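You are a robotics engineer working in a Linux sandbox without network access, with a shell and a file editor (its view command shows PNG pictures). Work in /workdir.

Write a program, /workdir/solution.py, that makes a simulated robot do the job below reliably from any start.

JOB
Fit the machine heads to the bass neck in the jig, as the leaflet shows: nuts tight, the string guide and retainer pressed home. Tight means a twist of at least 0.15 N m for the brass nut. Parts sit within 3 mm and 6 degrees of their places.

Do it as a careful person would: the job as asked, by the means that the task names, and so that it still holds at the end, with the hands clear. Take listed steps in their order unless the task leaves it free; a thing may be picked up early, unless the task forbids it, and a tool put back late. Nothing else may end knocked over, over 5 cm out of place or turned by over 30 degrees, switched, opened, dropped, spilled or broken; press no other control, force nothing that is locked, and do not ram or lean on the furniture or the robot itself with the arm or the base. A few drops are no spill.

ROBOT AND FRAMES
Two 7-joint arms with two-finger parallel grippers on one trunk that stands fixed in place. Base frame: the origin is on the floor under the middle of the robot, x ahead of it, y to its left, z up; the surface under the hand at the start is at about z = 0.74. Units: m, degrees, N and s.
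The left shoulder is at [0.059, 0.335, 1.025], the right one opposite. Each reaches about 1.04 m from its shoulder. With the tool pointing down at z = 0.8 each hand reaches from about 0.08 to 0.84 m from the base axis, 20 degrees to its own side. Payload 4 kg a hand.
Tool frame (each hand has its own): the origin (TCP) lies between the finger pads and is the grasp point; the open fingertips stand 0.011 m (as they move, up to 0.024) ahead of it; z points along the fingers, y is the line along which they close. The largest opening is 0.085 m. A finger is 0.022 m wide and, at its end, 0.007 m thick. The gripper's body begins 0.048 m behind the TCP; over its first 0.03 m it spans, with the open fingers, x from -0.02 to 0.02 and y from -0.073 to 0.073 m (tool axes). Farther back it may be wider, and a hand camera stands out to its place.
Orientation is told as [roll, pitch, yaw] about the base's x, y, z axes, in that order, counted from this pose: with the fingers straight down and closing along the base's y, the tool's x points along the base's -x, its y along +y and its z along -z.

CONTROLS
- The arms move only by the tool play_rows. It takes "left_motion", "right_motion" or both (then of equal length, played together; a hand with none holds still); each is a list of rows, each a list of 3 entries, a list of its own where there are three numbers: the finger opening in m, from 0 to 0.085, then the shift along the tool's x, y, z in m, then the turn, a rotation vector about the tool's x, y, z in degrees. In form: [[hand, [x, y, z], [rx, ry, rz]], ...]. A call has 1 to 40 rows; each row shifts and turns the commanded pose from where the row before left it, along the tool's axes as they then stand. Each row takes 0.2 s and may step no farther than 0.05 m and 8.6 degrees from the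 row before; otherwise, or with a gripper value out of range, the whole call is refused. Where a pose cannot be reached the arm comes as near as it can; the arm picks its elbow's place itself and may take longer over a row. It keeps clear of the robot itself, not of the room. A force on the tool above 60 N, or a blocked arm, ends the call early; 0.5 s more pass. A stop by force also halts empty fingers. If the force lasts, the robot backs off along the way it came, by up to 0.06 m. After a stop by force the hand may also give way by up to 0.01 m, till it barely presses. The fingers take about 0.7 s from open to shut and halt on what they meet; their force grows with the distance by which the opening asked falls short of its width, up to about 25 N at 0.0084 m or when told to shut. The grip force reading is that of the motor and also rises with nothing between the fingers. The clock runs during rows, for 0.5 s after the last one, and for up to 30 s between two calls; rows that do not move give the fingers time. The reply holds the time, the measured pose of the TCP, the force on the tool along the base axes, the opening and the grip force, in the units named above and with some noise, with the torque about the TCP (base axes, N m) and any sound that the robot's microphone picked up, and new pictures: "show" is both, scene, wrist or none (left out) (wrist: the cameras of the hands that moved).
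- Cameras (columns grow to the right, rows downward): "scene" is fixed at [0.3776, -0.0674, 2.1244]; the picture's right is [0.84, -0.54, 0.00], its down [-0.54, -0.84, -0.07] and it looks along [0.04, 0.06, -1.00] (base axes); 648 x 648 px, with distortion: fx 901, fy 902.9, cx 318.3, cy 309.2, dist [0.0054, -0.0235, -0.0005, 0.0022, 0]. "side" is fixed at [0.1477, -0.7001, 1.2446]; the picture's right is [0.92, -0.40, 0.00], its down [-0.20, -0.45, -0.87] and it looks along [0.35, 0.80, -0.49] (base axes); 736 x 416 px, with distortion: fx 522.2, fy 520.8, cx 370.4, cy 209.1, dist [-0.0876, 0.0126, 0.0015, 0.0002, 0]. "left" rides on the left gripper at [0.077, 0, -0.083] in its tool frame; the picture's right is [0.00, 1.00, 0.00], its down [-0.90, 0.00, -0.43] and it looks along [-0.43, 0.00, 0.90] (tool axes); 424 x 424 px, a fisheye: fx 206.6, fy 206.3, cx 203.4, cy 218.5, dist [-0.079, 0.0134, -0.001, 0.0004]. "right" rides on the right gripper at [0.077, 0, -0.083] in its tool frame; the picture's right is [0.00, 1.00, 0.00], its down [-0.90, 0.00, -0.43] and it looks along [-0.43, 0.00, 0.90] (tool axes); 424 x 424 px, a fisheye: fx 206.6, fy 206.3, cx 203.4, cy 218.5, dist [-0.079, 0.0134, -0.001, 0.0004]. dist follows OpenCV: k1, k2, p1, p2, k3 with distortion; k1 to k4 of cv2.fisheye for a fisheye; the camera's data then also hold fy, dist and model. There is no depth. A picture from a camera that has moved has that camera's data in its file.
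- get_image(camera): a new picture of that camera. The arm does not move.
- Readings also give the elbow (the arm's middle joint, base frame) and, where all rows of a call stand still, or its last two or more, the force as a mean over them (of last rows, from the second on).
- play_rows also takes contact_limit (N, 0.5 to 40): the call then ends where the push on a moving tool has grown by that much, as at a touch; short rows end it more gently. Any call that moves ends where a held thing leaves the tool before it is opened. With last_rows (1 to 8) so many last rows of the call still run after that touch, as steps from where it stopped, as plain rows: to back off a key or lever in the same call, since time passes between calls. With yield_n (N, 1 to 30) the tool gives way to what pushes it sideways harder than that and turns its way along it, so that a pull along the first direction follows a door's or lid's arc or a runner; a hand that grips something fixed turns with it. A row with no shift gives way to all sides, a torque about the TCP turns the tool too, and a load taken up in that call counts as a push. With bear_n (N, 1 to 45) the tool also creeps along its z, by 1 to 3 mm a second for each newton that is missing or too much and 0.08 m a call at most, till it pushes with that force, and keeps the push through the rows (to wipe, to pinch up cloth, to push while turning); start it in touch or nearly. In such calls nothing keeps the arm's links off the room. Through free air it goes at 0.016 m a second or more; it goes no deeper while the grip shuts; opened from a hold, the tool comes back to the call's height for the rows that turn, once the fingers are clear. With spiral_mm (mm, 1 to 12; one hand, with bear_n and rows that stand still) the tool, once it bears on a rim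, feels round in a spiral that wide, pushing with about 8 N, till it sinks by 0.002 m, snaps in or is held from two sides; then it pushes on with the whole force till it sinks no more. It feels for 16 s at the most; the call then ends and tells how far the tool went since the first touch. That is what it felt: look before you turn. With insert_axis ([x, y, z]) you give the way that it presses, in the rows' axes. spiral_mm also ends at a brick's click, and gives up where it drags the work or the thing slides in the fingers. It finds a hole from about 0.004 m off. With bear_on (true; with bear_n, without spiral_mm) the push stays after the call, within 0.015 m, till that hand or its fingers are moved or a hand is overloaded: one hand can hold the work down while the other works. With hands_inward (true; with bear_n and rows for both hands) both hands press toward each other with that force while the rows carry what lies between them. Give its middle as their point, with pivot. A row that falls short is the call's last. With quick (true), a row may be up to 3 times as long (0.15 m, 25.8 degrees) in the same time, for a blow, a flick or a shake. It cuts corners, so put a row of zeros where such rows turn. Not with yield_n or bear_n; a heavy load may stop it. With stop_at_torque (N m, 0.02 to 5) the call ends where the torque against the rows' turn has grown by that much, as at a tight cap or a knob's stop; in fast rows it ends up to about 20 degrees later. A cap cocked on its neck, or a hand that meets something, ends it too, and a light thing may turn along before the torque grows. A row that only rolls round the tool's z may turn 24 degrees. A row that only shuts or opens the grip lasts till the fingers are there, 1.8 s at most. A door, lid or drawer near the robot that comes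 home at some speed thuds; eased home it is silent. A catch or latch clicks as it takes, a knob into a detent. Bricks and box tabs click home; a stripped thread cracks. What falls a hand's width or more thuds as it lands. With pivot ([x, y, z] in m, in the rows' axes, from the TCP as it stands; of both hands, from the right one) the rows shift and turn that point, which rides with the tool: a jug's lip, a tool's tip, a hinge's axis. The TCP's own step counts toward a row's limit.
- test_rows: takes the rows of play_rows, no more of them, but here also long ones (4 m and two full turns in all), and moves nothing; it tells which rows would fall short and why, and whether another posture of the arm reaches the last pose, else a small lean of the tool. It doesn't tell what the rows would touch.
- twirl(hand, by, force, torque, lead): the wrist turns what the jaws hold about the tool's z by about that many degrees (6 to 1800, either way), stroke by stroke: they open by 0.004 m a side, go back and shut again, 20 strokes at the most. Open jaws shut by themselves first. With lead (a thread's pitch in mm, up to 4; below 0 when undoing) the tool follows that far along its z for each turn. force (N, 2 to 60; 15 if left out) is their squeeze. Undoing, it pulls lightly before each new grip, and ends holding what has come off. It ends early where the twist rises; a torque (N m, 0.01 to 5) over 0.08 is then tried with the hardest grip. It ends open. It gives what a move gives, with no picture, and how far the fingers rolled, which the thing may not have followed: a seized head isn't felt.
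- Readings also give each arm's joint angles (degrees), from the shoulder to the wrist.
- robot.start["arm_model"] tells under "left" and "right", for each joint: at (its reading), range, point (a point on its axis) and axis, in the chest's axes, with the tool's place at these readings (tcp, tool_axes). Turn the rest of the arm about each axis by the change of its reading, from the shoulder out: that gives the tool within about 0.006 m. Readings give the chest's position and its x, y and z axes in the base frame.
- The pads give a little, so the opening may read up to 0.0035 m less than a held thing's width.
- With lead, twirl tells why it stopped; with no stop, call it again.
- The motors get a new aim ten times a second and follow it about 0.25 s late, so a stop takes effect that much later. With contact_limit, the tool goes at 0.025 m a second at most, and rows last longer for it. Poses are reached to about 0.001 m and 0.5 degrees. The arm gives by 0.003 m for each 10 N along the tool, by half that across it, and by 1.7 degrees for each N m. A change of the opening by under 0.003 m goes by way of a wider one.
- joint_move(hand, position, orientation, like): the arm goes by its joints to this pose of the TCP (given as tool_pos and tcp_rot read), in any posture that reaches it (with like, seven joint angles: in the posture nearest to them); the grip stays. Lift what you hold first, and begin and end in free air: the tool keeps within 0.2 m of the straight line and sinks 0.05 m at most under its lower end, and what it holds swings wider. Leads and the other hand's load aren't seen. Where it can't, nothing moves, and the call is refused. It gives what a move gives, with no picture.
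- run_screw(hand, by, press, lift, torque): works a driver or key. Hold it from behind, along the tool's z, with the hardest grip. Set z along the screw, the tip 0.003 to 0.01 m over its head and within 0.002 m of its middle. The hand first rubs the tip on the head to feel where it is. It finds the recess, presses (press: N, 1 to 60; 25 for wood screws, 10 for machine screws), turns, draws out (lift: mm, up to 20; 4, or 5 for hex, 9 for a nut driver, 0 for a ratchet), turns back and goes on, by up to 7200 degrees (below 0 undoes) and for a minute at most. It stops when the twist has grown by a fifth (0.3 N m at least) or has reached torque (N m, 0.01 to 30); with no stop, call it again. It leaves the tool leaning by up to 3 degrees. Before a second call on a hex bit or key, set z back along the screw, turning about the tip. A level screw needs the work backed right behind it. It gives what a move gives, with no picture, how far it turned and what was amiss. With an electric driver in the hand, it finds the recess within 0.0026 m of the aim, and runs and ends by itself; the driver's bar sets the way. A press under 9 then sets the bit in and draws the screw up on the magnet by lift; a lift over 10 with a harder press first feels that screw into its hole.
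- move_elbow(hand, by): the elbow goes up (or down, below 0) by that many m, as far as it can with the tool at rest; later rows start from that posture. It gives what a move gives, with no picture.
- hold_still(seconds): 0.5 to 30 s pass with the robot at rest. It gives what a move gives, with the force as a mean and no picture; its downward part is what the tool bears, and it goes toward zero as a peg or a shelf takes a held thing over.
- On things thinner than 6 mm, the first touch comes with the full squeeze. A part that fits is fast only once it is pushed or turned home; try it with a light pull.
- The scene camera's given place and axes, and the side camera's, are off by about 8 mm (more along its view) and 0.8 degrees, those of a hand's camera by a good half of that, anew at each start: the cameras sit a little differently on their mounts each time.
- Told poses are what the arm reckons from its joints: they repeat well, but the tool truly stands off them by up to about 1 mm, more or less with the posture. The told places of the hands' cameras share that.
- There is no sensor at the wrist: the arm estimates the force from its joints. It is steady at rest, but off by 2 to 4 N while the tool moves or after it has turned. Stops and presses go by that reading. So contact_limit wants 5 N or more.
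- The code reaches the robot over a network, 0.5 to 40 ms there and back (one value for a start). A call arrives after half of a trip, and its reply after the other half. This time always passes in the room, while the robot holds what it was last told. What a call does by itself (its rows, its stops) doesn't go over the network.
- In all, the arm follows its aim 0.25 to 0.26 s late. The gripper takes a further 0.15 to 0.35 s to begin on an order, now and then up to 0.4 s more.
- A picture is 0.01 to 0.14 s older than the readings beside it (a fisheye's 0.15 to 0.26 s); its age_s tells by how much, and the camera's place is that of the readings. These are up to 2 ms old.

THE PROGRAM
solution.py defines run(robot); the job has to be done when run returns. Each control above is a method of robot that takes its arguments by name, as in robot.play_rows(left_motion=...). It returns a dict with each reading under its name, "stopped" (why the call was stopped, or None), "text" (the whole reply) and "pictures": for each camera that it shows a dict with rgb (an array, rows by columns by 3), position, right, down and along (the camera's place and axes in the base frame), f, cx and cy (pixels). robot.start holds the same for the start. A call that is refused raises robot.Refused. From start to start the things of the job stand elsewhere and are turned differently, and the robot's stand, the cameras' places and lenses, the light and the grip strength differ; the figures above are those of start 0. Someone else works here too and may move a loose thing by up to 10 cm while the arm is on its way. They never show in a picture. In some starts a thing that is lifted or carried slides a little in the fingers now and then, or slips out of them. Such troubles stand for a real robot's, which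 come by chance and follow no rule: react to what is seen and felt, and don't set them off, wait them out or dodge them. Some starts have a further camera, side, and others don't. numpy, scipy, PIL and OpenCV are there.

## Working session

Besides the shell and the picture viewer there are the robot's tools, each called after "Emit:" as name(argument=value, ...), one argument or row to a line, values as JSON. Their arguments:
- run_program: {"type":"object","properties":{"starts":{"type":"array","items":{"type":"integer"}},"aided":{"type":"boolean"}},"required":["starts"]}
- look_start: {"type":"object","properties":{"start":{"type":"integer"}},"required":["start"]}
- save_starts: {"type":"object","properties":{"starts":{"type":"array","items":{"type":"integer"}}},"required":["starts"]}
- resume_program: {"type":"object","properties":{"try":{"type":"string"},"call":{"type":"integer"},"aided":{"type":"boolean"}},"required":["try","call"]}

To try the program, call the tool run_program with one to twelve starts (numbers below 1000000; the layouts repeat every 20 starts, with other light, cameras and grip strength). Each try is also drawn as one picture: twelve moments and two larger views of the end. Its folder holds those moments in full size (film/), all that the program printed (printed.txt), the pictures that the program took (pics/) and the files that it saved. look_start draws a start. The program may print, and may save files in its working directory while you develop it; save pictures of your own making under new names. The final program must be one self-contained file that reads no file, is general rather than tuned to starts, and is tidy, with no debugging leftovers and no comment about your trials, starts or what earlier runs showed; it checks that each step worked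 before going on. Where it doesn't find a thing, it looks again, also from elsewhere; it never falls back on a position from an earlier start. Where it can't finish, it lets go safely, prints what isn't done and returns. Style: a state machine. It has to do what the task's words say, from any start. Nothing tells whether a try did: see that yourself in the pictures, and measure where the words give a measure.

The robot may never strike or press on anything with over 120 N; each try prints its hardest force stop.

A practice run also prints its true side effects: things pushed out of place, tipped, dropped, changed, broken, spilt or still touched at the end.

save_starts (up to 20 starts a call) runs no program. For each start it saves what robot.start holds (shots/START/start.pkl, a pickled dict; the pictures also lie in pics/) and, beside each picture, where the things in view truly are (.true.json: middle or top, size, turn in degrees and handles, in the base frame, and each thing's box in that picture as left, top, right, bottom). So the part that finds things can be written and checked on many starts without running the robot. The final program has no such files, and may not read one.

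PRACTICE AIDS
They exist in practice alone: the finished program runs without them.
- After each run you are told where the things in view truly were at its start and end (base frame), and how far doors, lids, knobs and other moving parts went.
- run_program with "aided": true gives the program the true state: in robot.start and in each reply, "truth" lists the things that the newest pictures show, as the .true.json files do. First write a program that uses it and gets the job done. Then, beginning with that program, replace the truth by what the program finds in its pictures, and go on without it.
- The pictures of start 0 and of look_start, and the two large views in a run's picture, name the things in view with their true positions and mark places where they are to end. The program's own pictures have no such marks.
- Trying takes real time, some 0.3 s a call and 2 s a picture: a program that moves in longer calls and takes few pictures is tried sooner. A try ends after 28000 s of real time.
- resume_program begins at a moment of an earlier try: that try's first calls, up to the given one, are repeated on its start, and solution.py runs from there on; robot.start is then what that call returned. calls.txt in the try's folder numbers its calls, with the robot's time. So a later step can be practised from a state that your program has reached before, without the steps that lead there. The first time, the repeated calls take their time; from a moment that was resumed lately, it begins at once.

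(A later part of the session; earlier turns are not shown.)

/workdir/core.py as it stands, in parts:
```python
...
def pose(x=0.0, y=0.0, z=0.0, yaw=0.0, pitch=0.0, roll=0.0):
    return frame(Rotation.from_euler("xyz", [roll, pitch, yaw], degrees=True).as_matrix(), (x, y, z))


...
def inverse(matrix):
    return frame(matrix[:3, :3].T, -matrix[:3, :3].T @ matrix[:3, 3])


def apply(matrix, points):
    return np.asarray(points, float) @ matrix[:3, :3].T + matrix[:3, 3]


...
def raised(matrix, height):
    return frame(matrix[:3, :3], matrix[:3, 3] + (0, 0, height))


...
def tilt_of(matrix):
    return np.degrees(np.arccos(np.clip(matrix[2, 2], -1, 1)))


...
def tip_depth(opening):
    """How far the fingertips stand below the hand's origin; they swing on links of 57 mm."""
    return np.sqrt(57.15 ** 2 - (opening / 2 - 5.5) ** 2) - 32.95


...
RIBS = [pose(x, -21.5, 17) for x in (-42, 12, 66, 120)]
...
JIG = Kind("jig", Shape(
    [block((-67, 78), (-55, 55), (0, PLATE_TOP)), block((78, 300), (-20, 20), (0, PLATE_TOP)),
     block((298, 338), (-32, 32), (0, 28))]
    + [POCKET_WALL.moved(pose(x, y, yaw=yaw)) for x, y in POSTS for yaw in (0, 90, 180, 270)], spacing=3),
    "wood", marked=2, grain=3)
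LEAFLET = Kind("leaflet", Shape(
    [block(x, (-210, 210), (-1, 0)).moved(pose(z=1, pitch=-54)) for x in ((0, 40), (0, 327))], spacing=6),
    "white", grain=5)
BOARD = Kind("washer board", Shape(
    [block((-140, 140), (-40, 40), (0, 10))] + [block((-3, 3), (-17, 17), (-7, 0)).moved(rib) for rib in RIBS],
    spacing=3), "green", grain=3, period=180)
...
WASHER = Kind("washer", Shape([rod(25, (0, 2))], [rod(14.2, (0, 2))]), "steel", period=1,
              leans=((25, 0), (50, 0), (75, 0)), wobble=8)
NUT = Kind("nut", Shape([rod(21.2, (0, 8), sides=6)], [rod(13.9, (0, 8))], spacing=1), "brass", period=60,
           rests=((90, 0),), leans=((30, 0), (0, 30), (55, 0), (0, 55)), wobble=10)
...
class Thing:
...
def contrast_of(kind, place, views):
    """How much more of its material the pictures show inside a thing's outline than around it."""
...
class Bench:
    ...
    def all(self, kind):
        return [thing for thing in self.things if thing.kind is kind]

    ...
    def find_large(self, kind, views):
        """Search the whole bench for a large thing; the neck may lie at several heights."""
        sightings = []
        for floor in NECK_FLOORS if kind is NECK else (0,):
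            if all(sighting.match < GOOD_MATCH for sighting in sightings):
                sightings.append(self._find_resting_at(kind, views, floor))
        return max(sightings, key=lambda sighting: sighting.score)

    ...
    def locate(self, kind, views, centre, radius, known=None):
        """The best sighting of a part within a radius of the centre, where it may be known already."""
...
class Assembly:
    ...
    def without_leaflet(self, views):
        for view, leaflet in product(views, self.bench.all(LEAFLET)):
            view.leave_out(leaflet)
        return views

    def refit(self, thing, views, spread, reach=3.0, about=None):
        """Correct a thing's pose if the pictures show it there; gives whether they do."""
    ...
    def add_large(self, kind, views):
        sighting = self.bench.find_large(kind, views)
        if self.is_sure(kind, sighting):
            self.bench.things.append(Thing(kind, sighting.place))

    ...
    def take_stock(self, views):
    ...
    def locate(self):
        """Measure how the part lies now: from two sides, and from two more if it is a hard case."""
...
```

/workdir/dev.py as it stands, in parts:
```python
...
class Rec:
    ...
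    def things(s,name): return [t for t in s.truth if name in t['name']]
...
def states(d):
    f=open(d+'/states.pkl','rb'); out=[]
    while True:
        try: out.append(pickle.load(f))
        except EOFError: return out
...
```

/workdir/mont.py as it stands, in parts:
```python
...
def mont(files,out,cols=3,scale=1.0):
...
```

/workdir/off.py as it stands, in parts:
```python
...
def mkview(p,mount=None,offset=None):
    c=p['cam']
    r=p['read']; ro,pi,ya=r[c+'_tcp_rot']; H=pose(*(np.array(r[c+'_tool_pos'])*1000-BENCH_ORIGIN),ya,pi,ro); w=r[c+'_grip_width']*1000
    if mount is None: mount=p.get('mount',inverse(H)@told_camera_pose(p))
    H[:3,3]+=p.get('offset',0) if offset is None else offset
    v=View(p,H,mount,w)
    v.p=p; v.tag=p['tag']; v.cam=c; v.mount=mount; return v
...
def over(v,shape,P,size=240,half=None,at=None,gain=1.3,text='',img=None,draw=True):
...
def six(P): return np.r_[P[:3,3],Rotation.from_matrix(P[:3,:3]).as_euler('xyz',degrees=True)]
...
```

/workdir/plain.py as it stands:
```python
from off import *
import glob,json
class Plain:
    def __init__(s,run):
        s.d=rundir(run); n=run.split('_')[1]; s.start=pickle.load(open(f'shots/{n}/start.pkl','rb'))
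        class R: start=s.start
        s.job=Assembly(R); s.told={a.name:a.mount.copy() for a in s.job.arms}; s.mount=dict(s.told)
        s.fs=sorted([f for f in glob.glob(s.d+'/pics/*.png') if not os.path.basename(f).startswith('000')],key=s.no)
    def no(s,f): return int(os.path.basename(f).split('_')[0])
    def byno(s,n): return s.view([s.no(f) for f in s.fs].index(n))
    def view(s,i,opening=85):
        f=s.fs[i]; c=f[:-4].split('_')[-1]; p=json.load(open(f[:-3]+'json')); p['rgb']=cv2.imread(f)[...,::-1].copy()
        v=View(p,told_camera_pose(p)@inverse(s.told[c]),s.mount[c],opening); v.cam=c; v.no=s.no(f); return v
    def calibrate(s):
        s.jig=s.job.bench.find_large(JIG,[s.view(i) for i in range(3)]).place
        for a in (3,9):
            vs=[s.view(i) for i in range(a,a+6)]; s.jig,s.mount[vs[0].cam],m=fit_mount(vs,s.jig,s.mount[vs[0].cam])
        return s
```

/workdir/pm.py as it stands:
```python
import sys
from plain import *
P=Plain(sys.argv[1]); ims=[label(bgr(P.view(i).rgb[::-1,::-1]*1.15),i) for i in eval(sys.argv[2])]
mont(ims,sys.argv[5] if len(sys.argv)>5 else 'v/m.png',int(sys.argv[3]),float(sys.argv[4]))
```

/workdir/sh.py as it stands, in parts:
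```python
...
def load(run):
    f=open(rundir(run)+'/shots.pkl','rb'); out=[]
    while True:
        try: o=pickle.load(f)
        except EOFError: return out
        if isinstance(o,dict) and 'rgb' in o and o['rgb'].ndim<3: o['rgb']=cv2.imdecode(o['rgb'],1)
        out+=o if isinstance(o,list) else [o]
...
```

View /workdir/v/n.png

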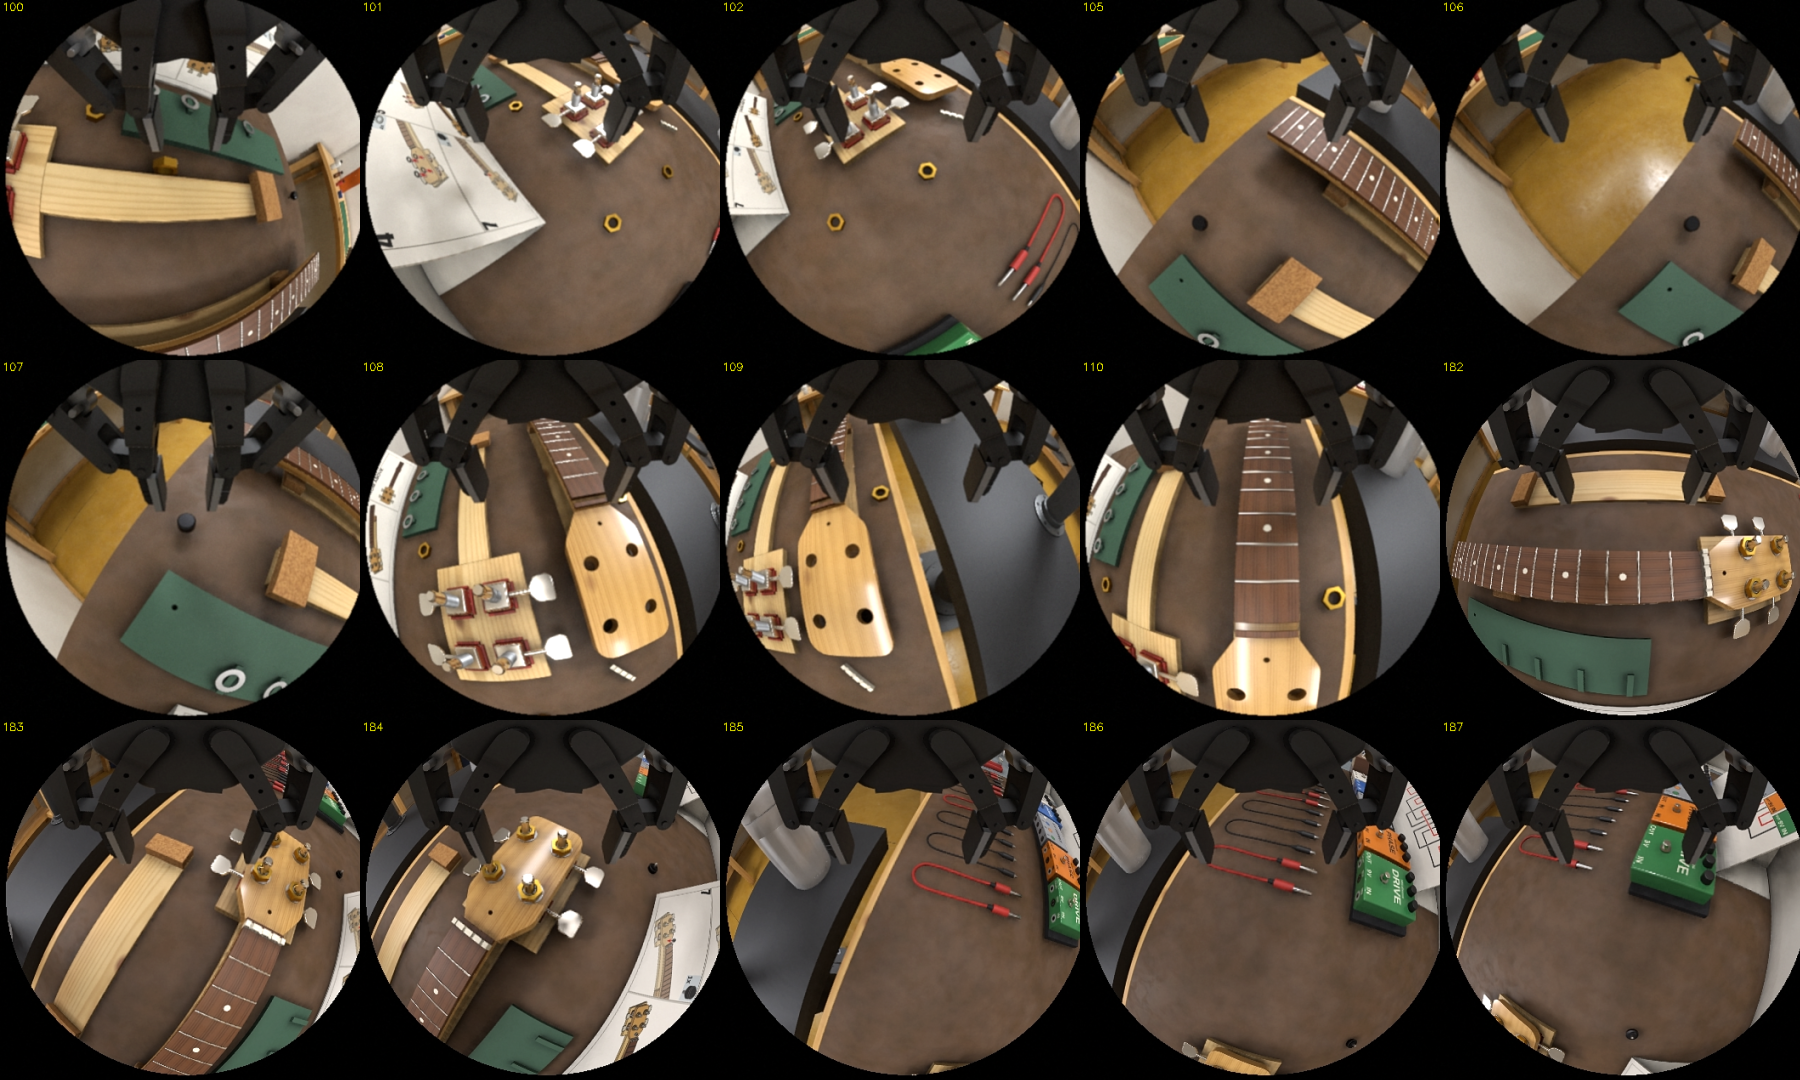

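```bash
cd /workdir && python3 pm.py 36_303 "[117,118,119,120,121,122,123,124,125,126,127,134,135,143,144]" 5 0.85 v/m.png; sed -n 465,580p runs/036_start303/calls.txt | awk '{printf "%.1f%s ", $2-p, ($4=="get_image"?"P":""); p=$2}'; echo; python3 pm.py 36_307 "[30,31,32,33,34,35,43,44,52,53,98,99,118,125,132]" 5 0.85 v/n.png;  sed -n 62,150p runs/036_start307/calls.txt | awk '{printf "%.1f%s ", $2-p, ($4=="get_image"?"P":""); p=$2}'
```

```text
770.5P 2.3 0.0P 2.9 0.0P 2.1 0.1P 2.7 0.0P 2.0 0.9 0.9 1.0 0.9 0.9 0.9 1.0 2.3 1.3 2.2 4.5 0.0P 1.0 4.4 1.3 1.1 2.0 0.1P 2.3 0.0P 3.6 0.1P 2.1 0.0P 3.8 0.0P 2.2 0.0P 2.9 0.0P 2.0 0.9 2.4 1.3 0.9 1.3 1.4 1.9 2.0 0.1P 2.3 0.0P 7.1 0.0P 2.3 0.1P 2.9 0.0P 2.4 0.0P 4.3 0.0P 2.3 0.0P 3.0 0.0P 2.0 0.9 1.1 0.9 0.9 2.3 1.4 0.9 1.3 1.4 1.9 2.1 0.0P 2.3 0.0P 3.7 0.0P 2.3 0.0P 1.9 0.0P 2.4 0.0P 3.0 0.0P 2.4 0.0P 3.4 0.1P 1.9 1.0 0.9 0.9 1.0 0.9 0.9 0.9 2.4 1.8 2.1 5.4 0.0P 1.0 4.3 1.3 1.7 2.0 0.1P 2.1 0.0P 
104.0 0.0P 33.5 0.0P 2.2 0.0P 3.9 0.0P 2.3 0.0P 10.2 4.7 0.0P 2.0 0.9 0.9 0.9 2.1 1.5 0.9 2.0 1.9 2.2 0.0P 2.3 0.0P 3.6 0.1P 2.3 0.0P 7.8 0.0P 2.3 0.0P 3.9 0.0P 2.3 0.1P 5.1 0.0P 2.0 0.9 0.9 0.9 1.0 0.9 0.9 0.9 2.1 1.5 0.9 1.8 1.9 2.2 0.0P 2.3 0.0P 2.8 0.1P 2.3 0.0P 8.8 0.0P 2.1 0.1P 7.4 0.1P 2.1 0.0P 8.0 0.0P 2.0 0.9 0.9 0.9 2.1 2.0 2.2 4.9 3.1 1.5 1.9 2.0 0.1P 2.3 0.0P 3.6 0.0P 2.4 
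```

View /workdir/v/m.png

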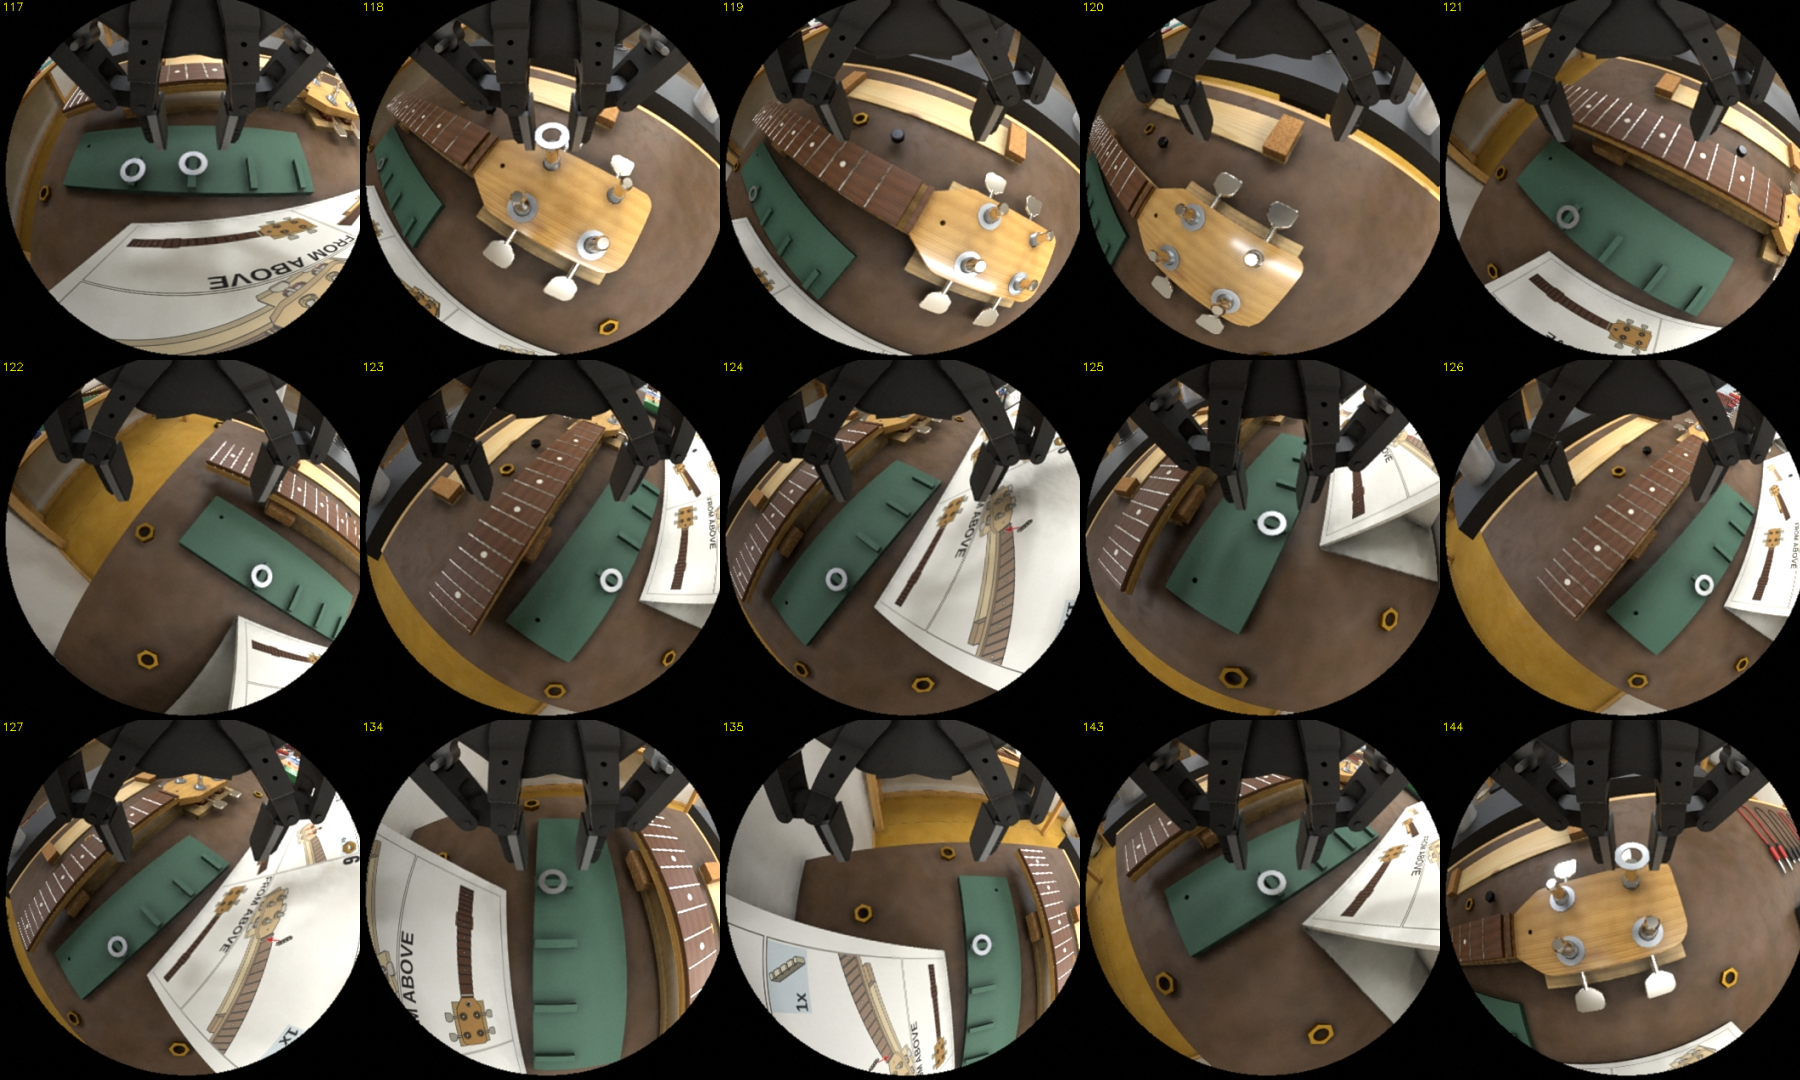

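View /workdir/v/n.png

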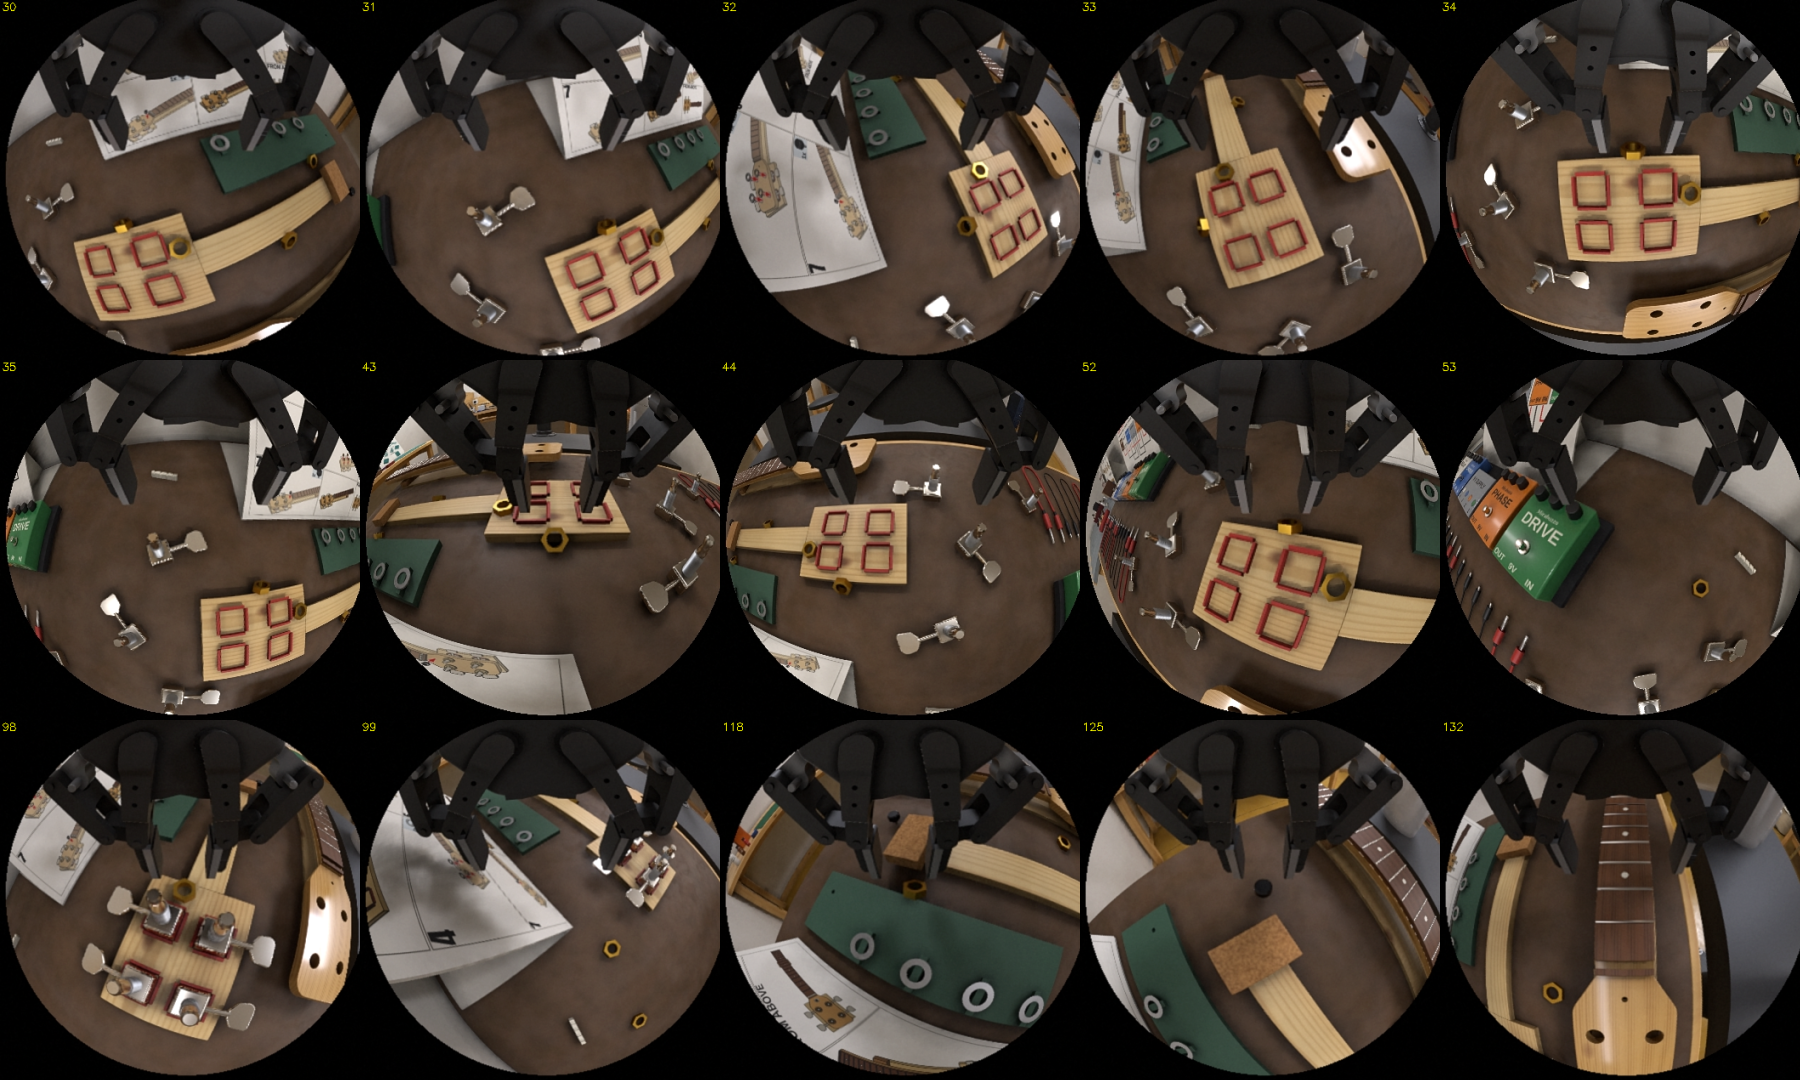

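```bash
cd /workdir && python3 - <<'E'
from plain import *
P=Plain('36_303').calibrate(); j=P.job; j.bench.things.append(Thing(JIG,P.jig))
j.add_large(LEAFLET,[P.view(i) for i in range(3)])
vs=[P.view(i) for i in range(15,30)]
for l in j.bench.all(LEAFLET): j.refit(l,vs,(8,8,0,0,0,2),8); print('leaflet',six(l.place))
vs=j.without_leaflet(vs)
s=j.bench.find_large(BOARD,vs); print(six(s.place),s.contrast,s.match)
for pl in (s.place,s.place@pose(yaw=180)): print([round(contrast_of(WASHER,pl@r,vs),2) for r in RIBS])
near=sorted(vs,key=lambda v:np.linalg.norm(v.eye-s.place[:3,3]))[:4]
ims=[over(v,BOARD.shape,s.place,400) for v in near]
j.take_stock(vs)
for t in j.bench.things: print(t.kind.name,six(t.place))

P=Plain('36_307').calibrate(); j=P.job; j.bench.things.append(Thing(JIG,P.jig))
for idx in ((30,31,32,33),(39,40,41,42),(48,49,50,51)):
    vs=[P.view(i) for i in idx]
    s=j.bench.locate(NUT,vs,np.array([496,24,11.]),14); print(idx,apply(s.place,(0,0,4)),six(s.place),tilt_of(s.place),s.contrast,s.match,s.belief)
    if idx[0]<45: ims+=[over(v,NUT.shape,s.place,400) for v in vs]
mont(ims,'v/m.png',4)
E
```

```text
leaflet [645.47 -23.12  -0.41  -0.     0.    -0.11]
[ 584.24 -198.24   -0.02   -0.     -0.     89.92] 0.6229496598243713 0.5993014788080145
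[-0.08, -0.06, -0.07, -0.07]
[-0.01, -0.01, -0.01, -0.03]
jig [485.17  84.29   0.01   0.    -0.   -90.03]
leaflet [645.47 -23.12  -0.41  -0.     0.    -0.11]
washer board [ 584.24 -198.24   -0.02    0.      0.    -90.08]
neck [323.06 100.5   21.99  -0.    -0.   -87.51]
cradle [323.06 100.5    0.     0.     0.   -87.51]
machine head [ 466.43  209.17   -0.02    0.     -0.   -140.48]
machine head [321.05 346.4   -0.01   0.     0.   -71.17]
machine head [487.97 306.21  -0.01   0.    -0.    47.57]
machine head [581.7  175.26  -0.01   0.     0.   175.61]
string guide [669.81 317.16  -0.     0.    -0.    -4.29]
washer [ 605.48 -231.72   16.73   -1.95    5.43  144.28]
washer [ 605.84 -123.42   15.78   -2.48   11.13  158.16]
washer [606.07 -69.2   15.81  -2.23  10.82 143.57]
washer [ 605.58 -177.64   16.     -1.82    9.14 -171.65]
nut [ 401.92 -149.09   -0.     -0.      0.    -68.12]
nut [ 735.47 -290.85    0.     -0.     -0.     11.58]
nut [486.98  -3.59  12.     0.    -0.    16.17]
nut [ 611.48 -372.7     0.     -0.      0.     55.77]
string retainer [ 489.   -308.46   -0.01   -0.     -0.     -0.34]
(30, 31, 32, 33) [496.3   24.16  10.35] [492.99  24.28   8.11   0.52  55.88  -1.48] 55.87709701090541 0.7224980592727661 0.6375098367430886 1.0
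(39, 40, 41, 42) [496.32  22.92  10.81] [493.2   22.84   8.31  47.76 -21.6  109.88] 51.31435397247561 0.6793606281280518 0.7541460188816083 1.0
(48, 49, 50, 51) [496.24  21.84  10.78] [493.12  21.79   8.28  -2.34  51.29  -2.06] 51.32617214882489 0.6694957613945007 0.6695187434018596 1.0
```

View /workdir/v/m.png

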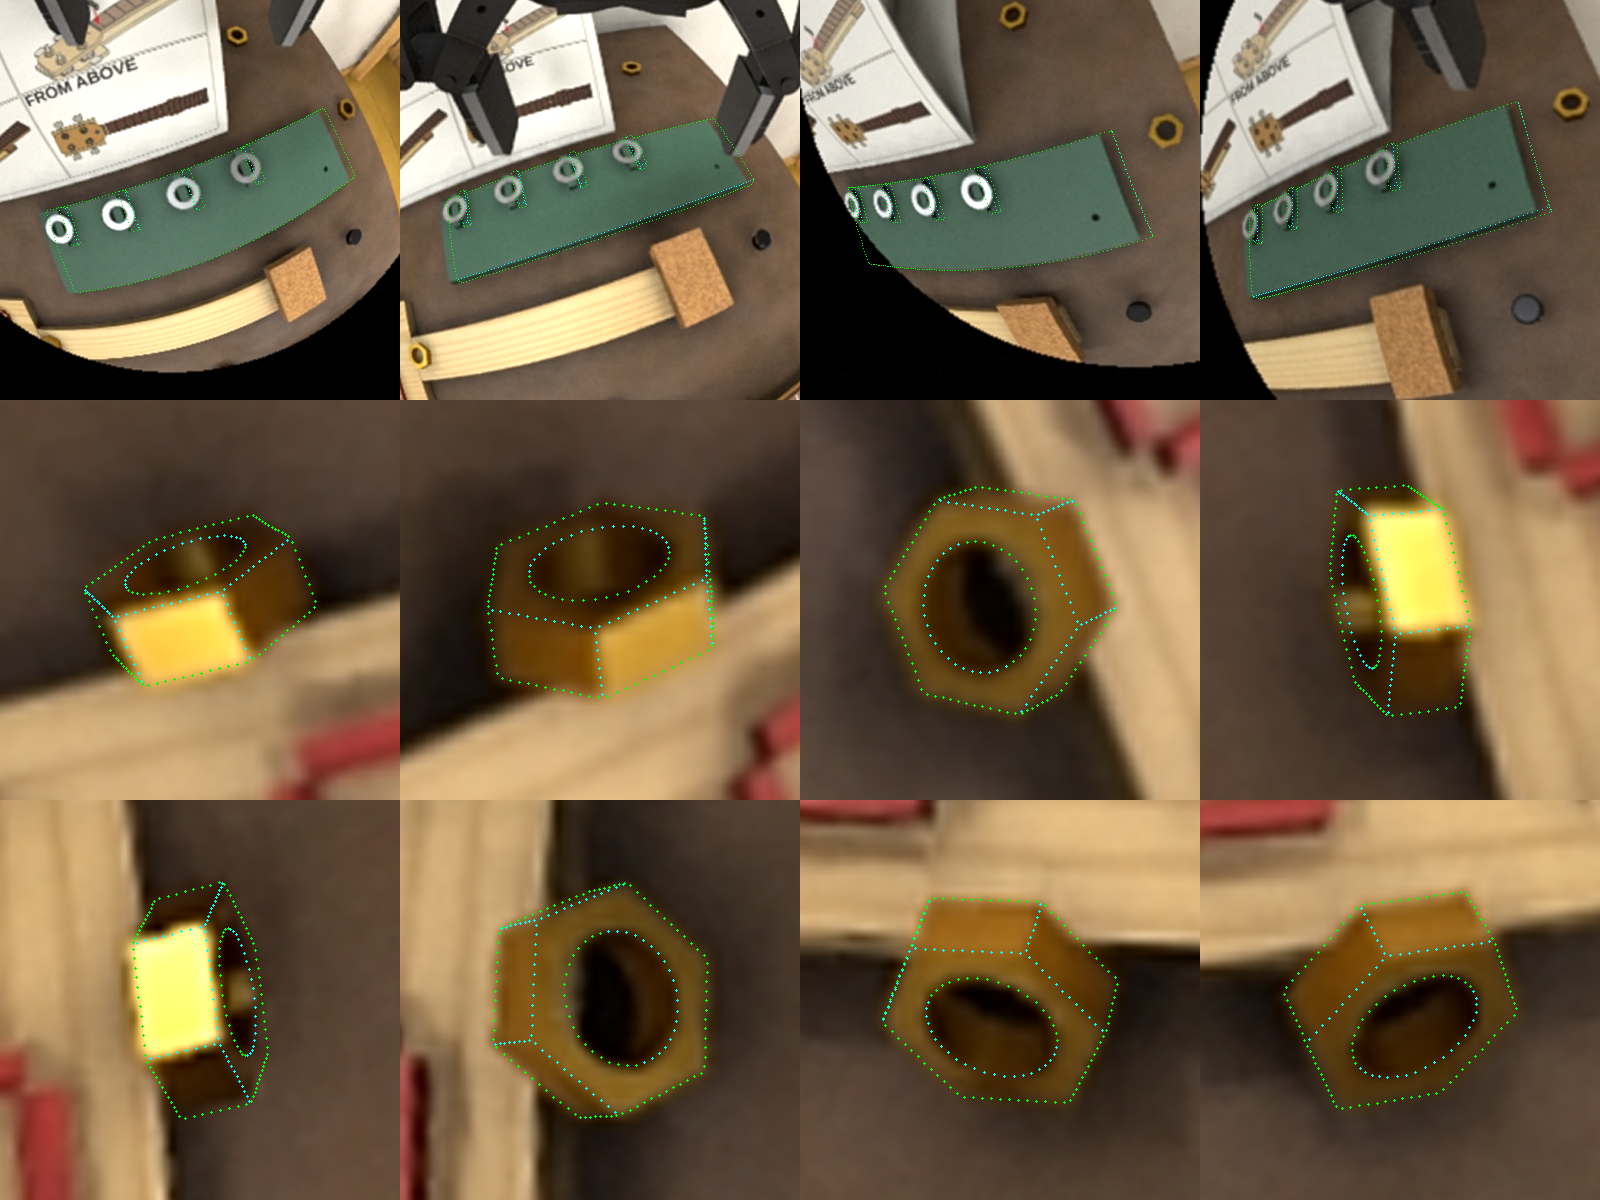

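```bash
cd /workdir && python3 - <<'E'
from plain import *
def report(tag,hand,place):
    goal=raised(hand,-36)
    g=inverse(goal)@place
    c=apply(g,(0,0,4)); ax=g[:3,2]
    ydir=inverse(g)[:3,1]; yaw=np.degrees(np.arctan2(ydir[1],ydir[0]))%60
    print(tag,'nut tilt %.0f hand tilt %.0f'%(tilt_of(place),tilt_of(hand)),'side %.1f bite %.1f'%(-c[0],c[2]+tip_depth(21)),'pitch in hand %.0f'%np.degrees(np.arctan2(ax[0],ax[2])),'closing dir mod60 %.0f'%yaw, 'z %.2f'%ydir[2])
P=Plain('36_307').calibrate(); j=P.job; j.bench.things.append(Thing(JIG,P.jig))
for p,c,r in ((34,(496,24,11),'FAIL'),(43,(496,24,11),'FAIL'),(52,(496,24,11),'ok'),(118,(487,-264,9),'ok')):
    s=j.bench.locate(NUT,[P.view(i) for i in range(p-4,p)],np.array(c,float),14); report(f'307 {p} {r}',P.view(p).hand,s.place)
P=Plain('36_304').calibrate(); j=P.job; j.bench.things.append(Thing(JIG,P.jig))
for p,c,r in ((46,(372,38,10),'ok'),(82,(464,-153,11),'SLIP'),(91,(464,-153,11),'SLIP'),(100,(464,-153,11),'ok')):
    s=j.bench.locate(NUT,[P.view(i) for i in range(p-4,p)],np.array(c,float),14); report(f'304 {p} {r}',P.view(p).hand,s.place)
import dev,glob
for d in sorted(glob.glob('runs/03[24]_*')+glob.glob('runs/041_*')+glob.glob('runs/020_*')):
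    S=dev.states(d); L=load(d[5:8]+'_'+d.split('start')[1])
    for a,b in zip(S,S[1:]):
        if a['state']=='pick' and a['part'] is not None:
            n,pl=a['things'][a['part']]
            if n=='nut' and a['pic']<len(L):
                h=mkview(L[a['pic']]).hand; g=inverse(raised(h,-36))@pl
                if tilt_of(pl)>10 or abs(apply(g,(0,0,4))[0])>2 or b['state']=='recover': report(f"{d[5:]} {a['pic']} {b['state']}",h,pl)
E
```

```text
307 34 FAIL nut tilt 56 hand tilt 27 side -0.5 bite -1.7 pitch in hand 29 closing dir mod60 30 z 0.00
307 43 FAIL nut tilt 51 hand tilt 21 side -0.9 bite -1.6 pitch in hand -30 closing dir mod60 30 z 0.00
307 52 ok nut tilt 51 hand tilt 23 side 3.4 bite 1.3 pitch in hand 45 closing dir mod60 0 z 0.01
307 118 ok nut tilt 34 hand tilt 16 side -0.4 bite 0.8 pitch in hand 30 closing dir mod60 59 z -0.01
304 46 ok nut tilt 41 hand tilt 15 side -4.7 bite -1.4 pitch in hand -30 closing dir mod60 1 z -0.01
304 82 SLIP nut tilt 90 hand tilt 0 side 0.4 bite -1.7 pitch in hand -90 closing dir mod60 30 z 0.01
304 91 SLIP nut tilt 90 hand tilt 0 side 0.5 bite -1.3 pitch in hand -90 closing dir mod60 30 z -0.00
304 100 ok nut tilt 90 hand tilt 30 side 3.8 bite -1.6 pitch in hand -90 closing dir mod60 0 z -0.01
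020_start116 136 recover nut tilt 0 hand tilt 0 side -0.4 bite 2.3 pitch in hand -0 closing dir mod60 60 z 0.00
020_start124 46 set_aside nut tilt 41 hand tilt 15 side -4.7 bite -1.2 pitch in hand -30 closing dir mod60 0 z 0.01
020_start124 82 set_aside nut tilt 90 hand tilt 45 side -0.1 bite 0.3 pitch in hand 45 closing dir mod60 30 z 0.00
020_start127 41 set_aside nut tilt 56 hand tilt 26 side 1.1 bite -1.3 pitch in hand 30 closing dir mod60 30 z -0.00
020_start127 89 set_aside nut tilt 35 hand tilt 20 side -0.4 bite -1.7 pitch in hand -15 closing dir mod60 0 z -0.00
020_start127 98 set_aside nut tilt 33 hand tilt 21 side -0.0 bite -1.5 pitch in hand 15 closing dir mod60 0 z -0.00
020_start139 94 set_aside nut tilt 90 hand tilt 30 side -0.3 bite 2.9 pitch in hand -60 closing dir mod60 30 z -0.00
032_start206 73 recover nut tilt 90 hand tilt 15 side -0.1 bite -1.3 pitch in hand -75 closing dir mod60 30 z 0.00
032_start206 82 set_aside nut tilt 90 hand tilt 30 side 8.8 bite 5.7 pitch in hand -60 closing dir mod60 30 z 0.00
032_start210 98 set_aside nut tilt 28 hand tilt 17 side -0.1 bite 0.9 pitch in hand 15 closing dir mod60 60 z 0.00
032_start213 109 fit nut tilt 0 hand tilt 0 side 2.2 bite 3.9 pitch in hand 0 closing dir mod60 60 z 0.01
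034_start200 71 set_aside nut tilt 0 hand tilt 0 side -4.2 bite 2.8 pitch in hand -0 closing dir mod60 60 z 0.00
034_start200 134 fit nut tilt 0 hand tilt 0 side -4.9 bite 2.3 pitch in hand -0 closing dir mod60 60 z 0.00
034_start203 134 fit nut tilt 0 hand tilt 0 side -3.3 bite 2.4 pitch in hand -0 closing dir mod60 0 z 0.00
034_start208 78 set_aside nut tilt 0 hand tilt 0 side -3.5 bite 2.9 pitch in hand -0 closing dir mod60 0 z -0.00
034_start208 141 recover nut tilt 0 hand tilt 0 side -0.4 bite 2.5 pitch in hand 0 closing dir mod60 60 z 0.00
034_start215 80 set_aside nut tilt 51 hand tilt 23 side -3.9 bite -1.5 pitch in hand -45 closing dir mod60 0 z -0.00
034_start217 73 set_aside nut tilt 51 hand tilt 23 side -5.0 bite 0.5 pitch in hand -45 closing dir mod60 0 z 0.00
034_start217 136 recover nut tilt 0 hand tilt 0 side -0.5 bite 3.1 pitch in hand -0 closing dir mod60 60 z 0.00
034_start217 143 recover nut tilt 0 hand tilt 15 side 4.0 bite -1.9 pitch in hand -15 closing dir mod60 0 z 0.00
034_start217 148 fit nut tilt 0 hand tilt 15 side 3.7 bite -1.6 pitch in hand -15 closing dir mod60 0 z 0.00
034_start218 75 set_aside nut tilt 55 hand tilt 25 side -4.0 bite -1.6 pitch in hand -45 closing dir mod60 0 z -0.00
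034_start219 101 set_aside nut tilt 90 hand tilt 30 side 0.3 bite 3.5 pitch in hand -60 closing dir mod60 30 z 0.00
041_start300 82 set_aside nut tilt 0 hand tilt 0 side -3.9 bite 2.8 pitch in hand 0 closing dir mod60 0 z 0.00
041_start318 73 set_aside nut tilt 54 hand tilt 24 side 0.8 bite -1.1 pitch in hand -45 closing dir mod60 60 z -0.00
```

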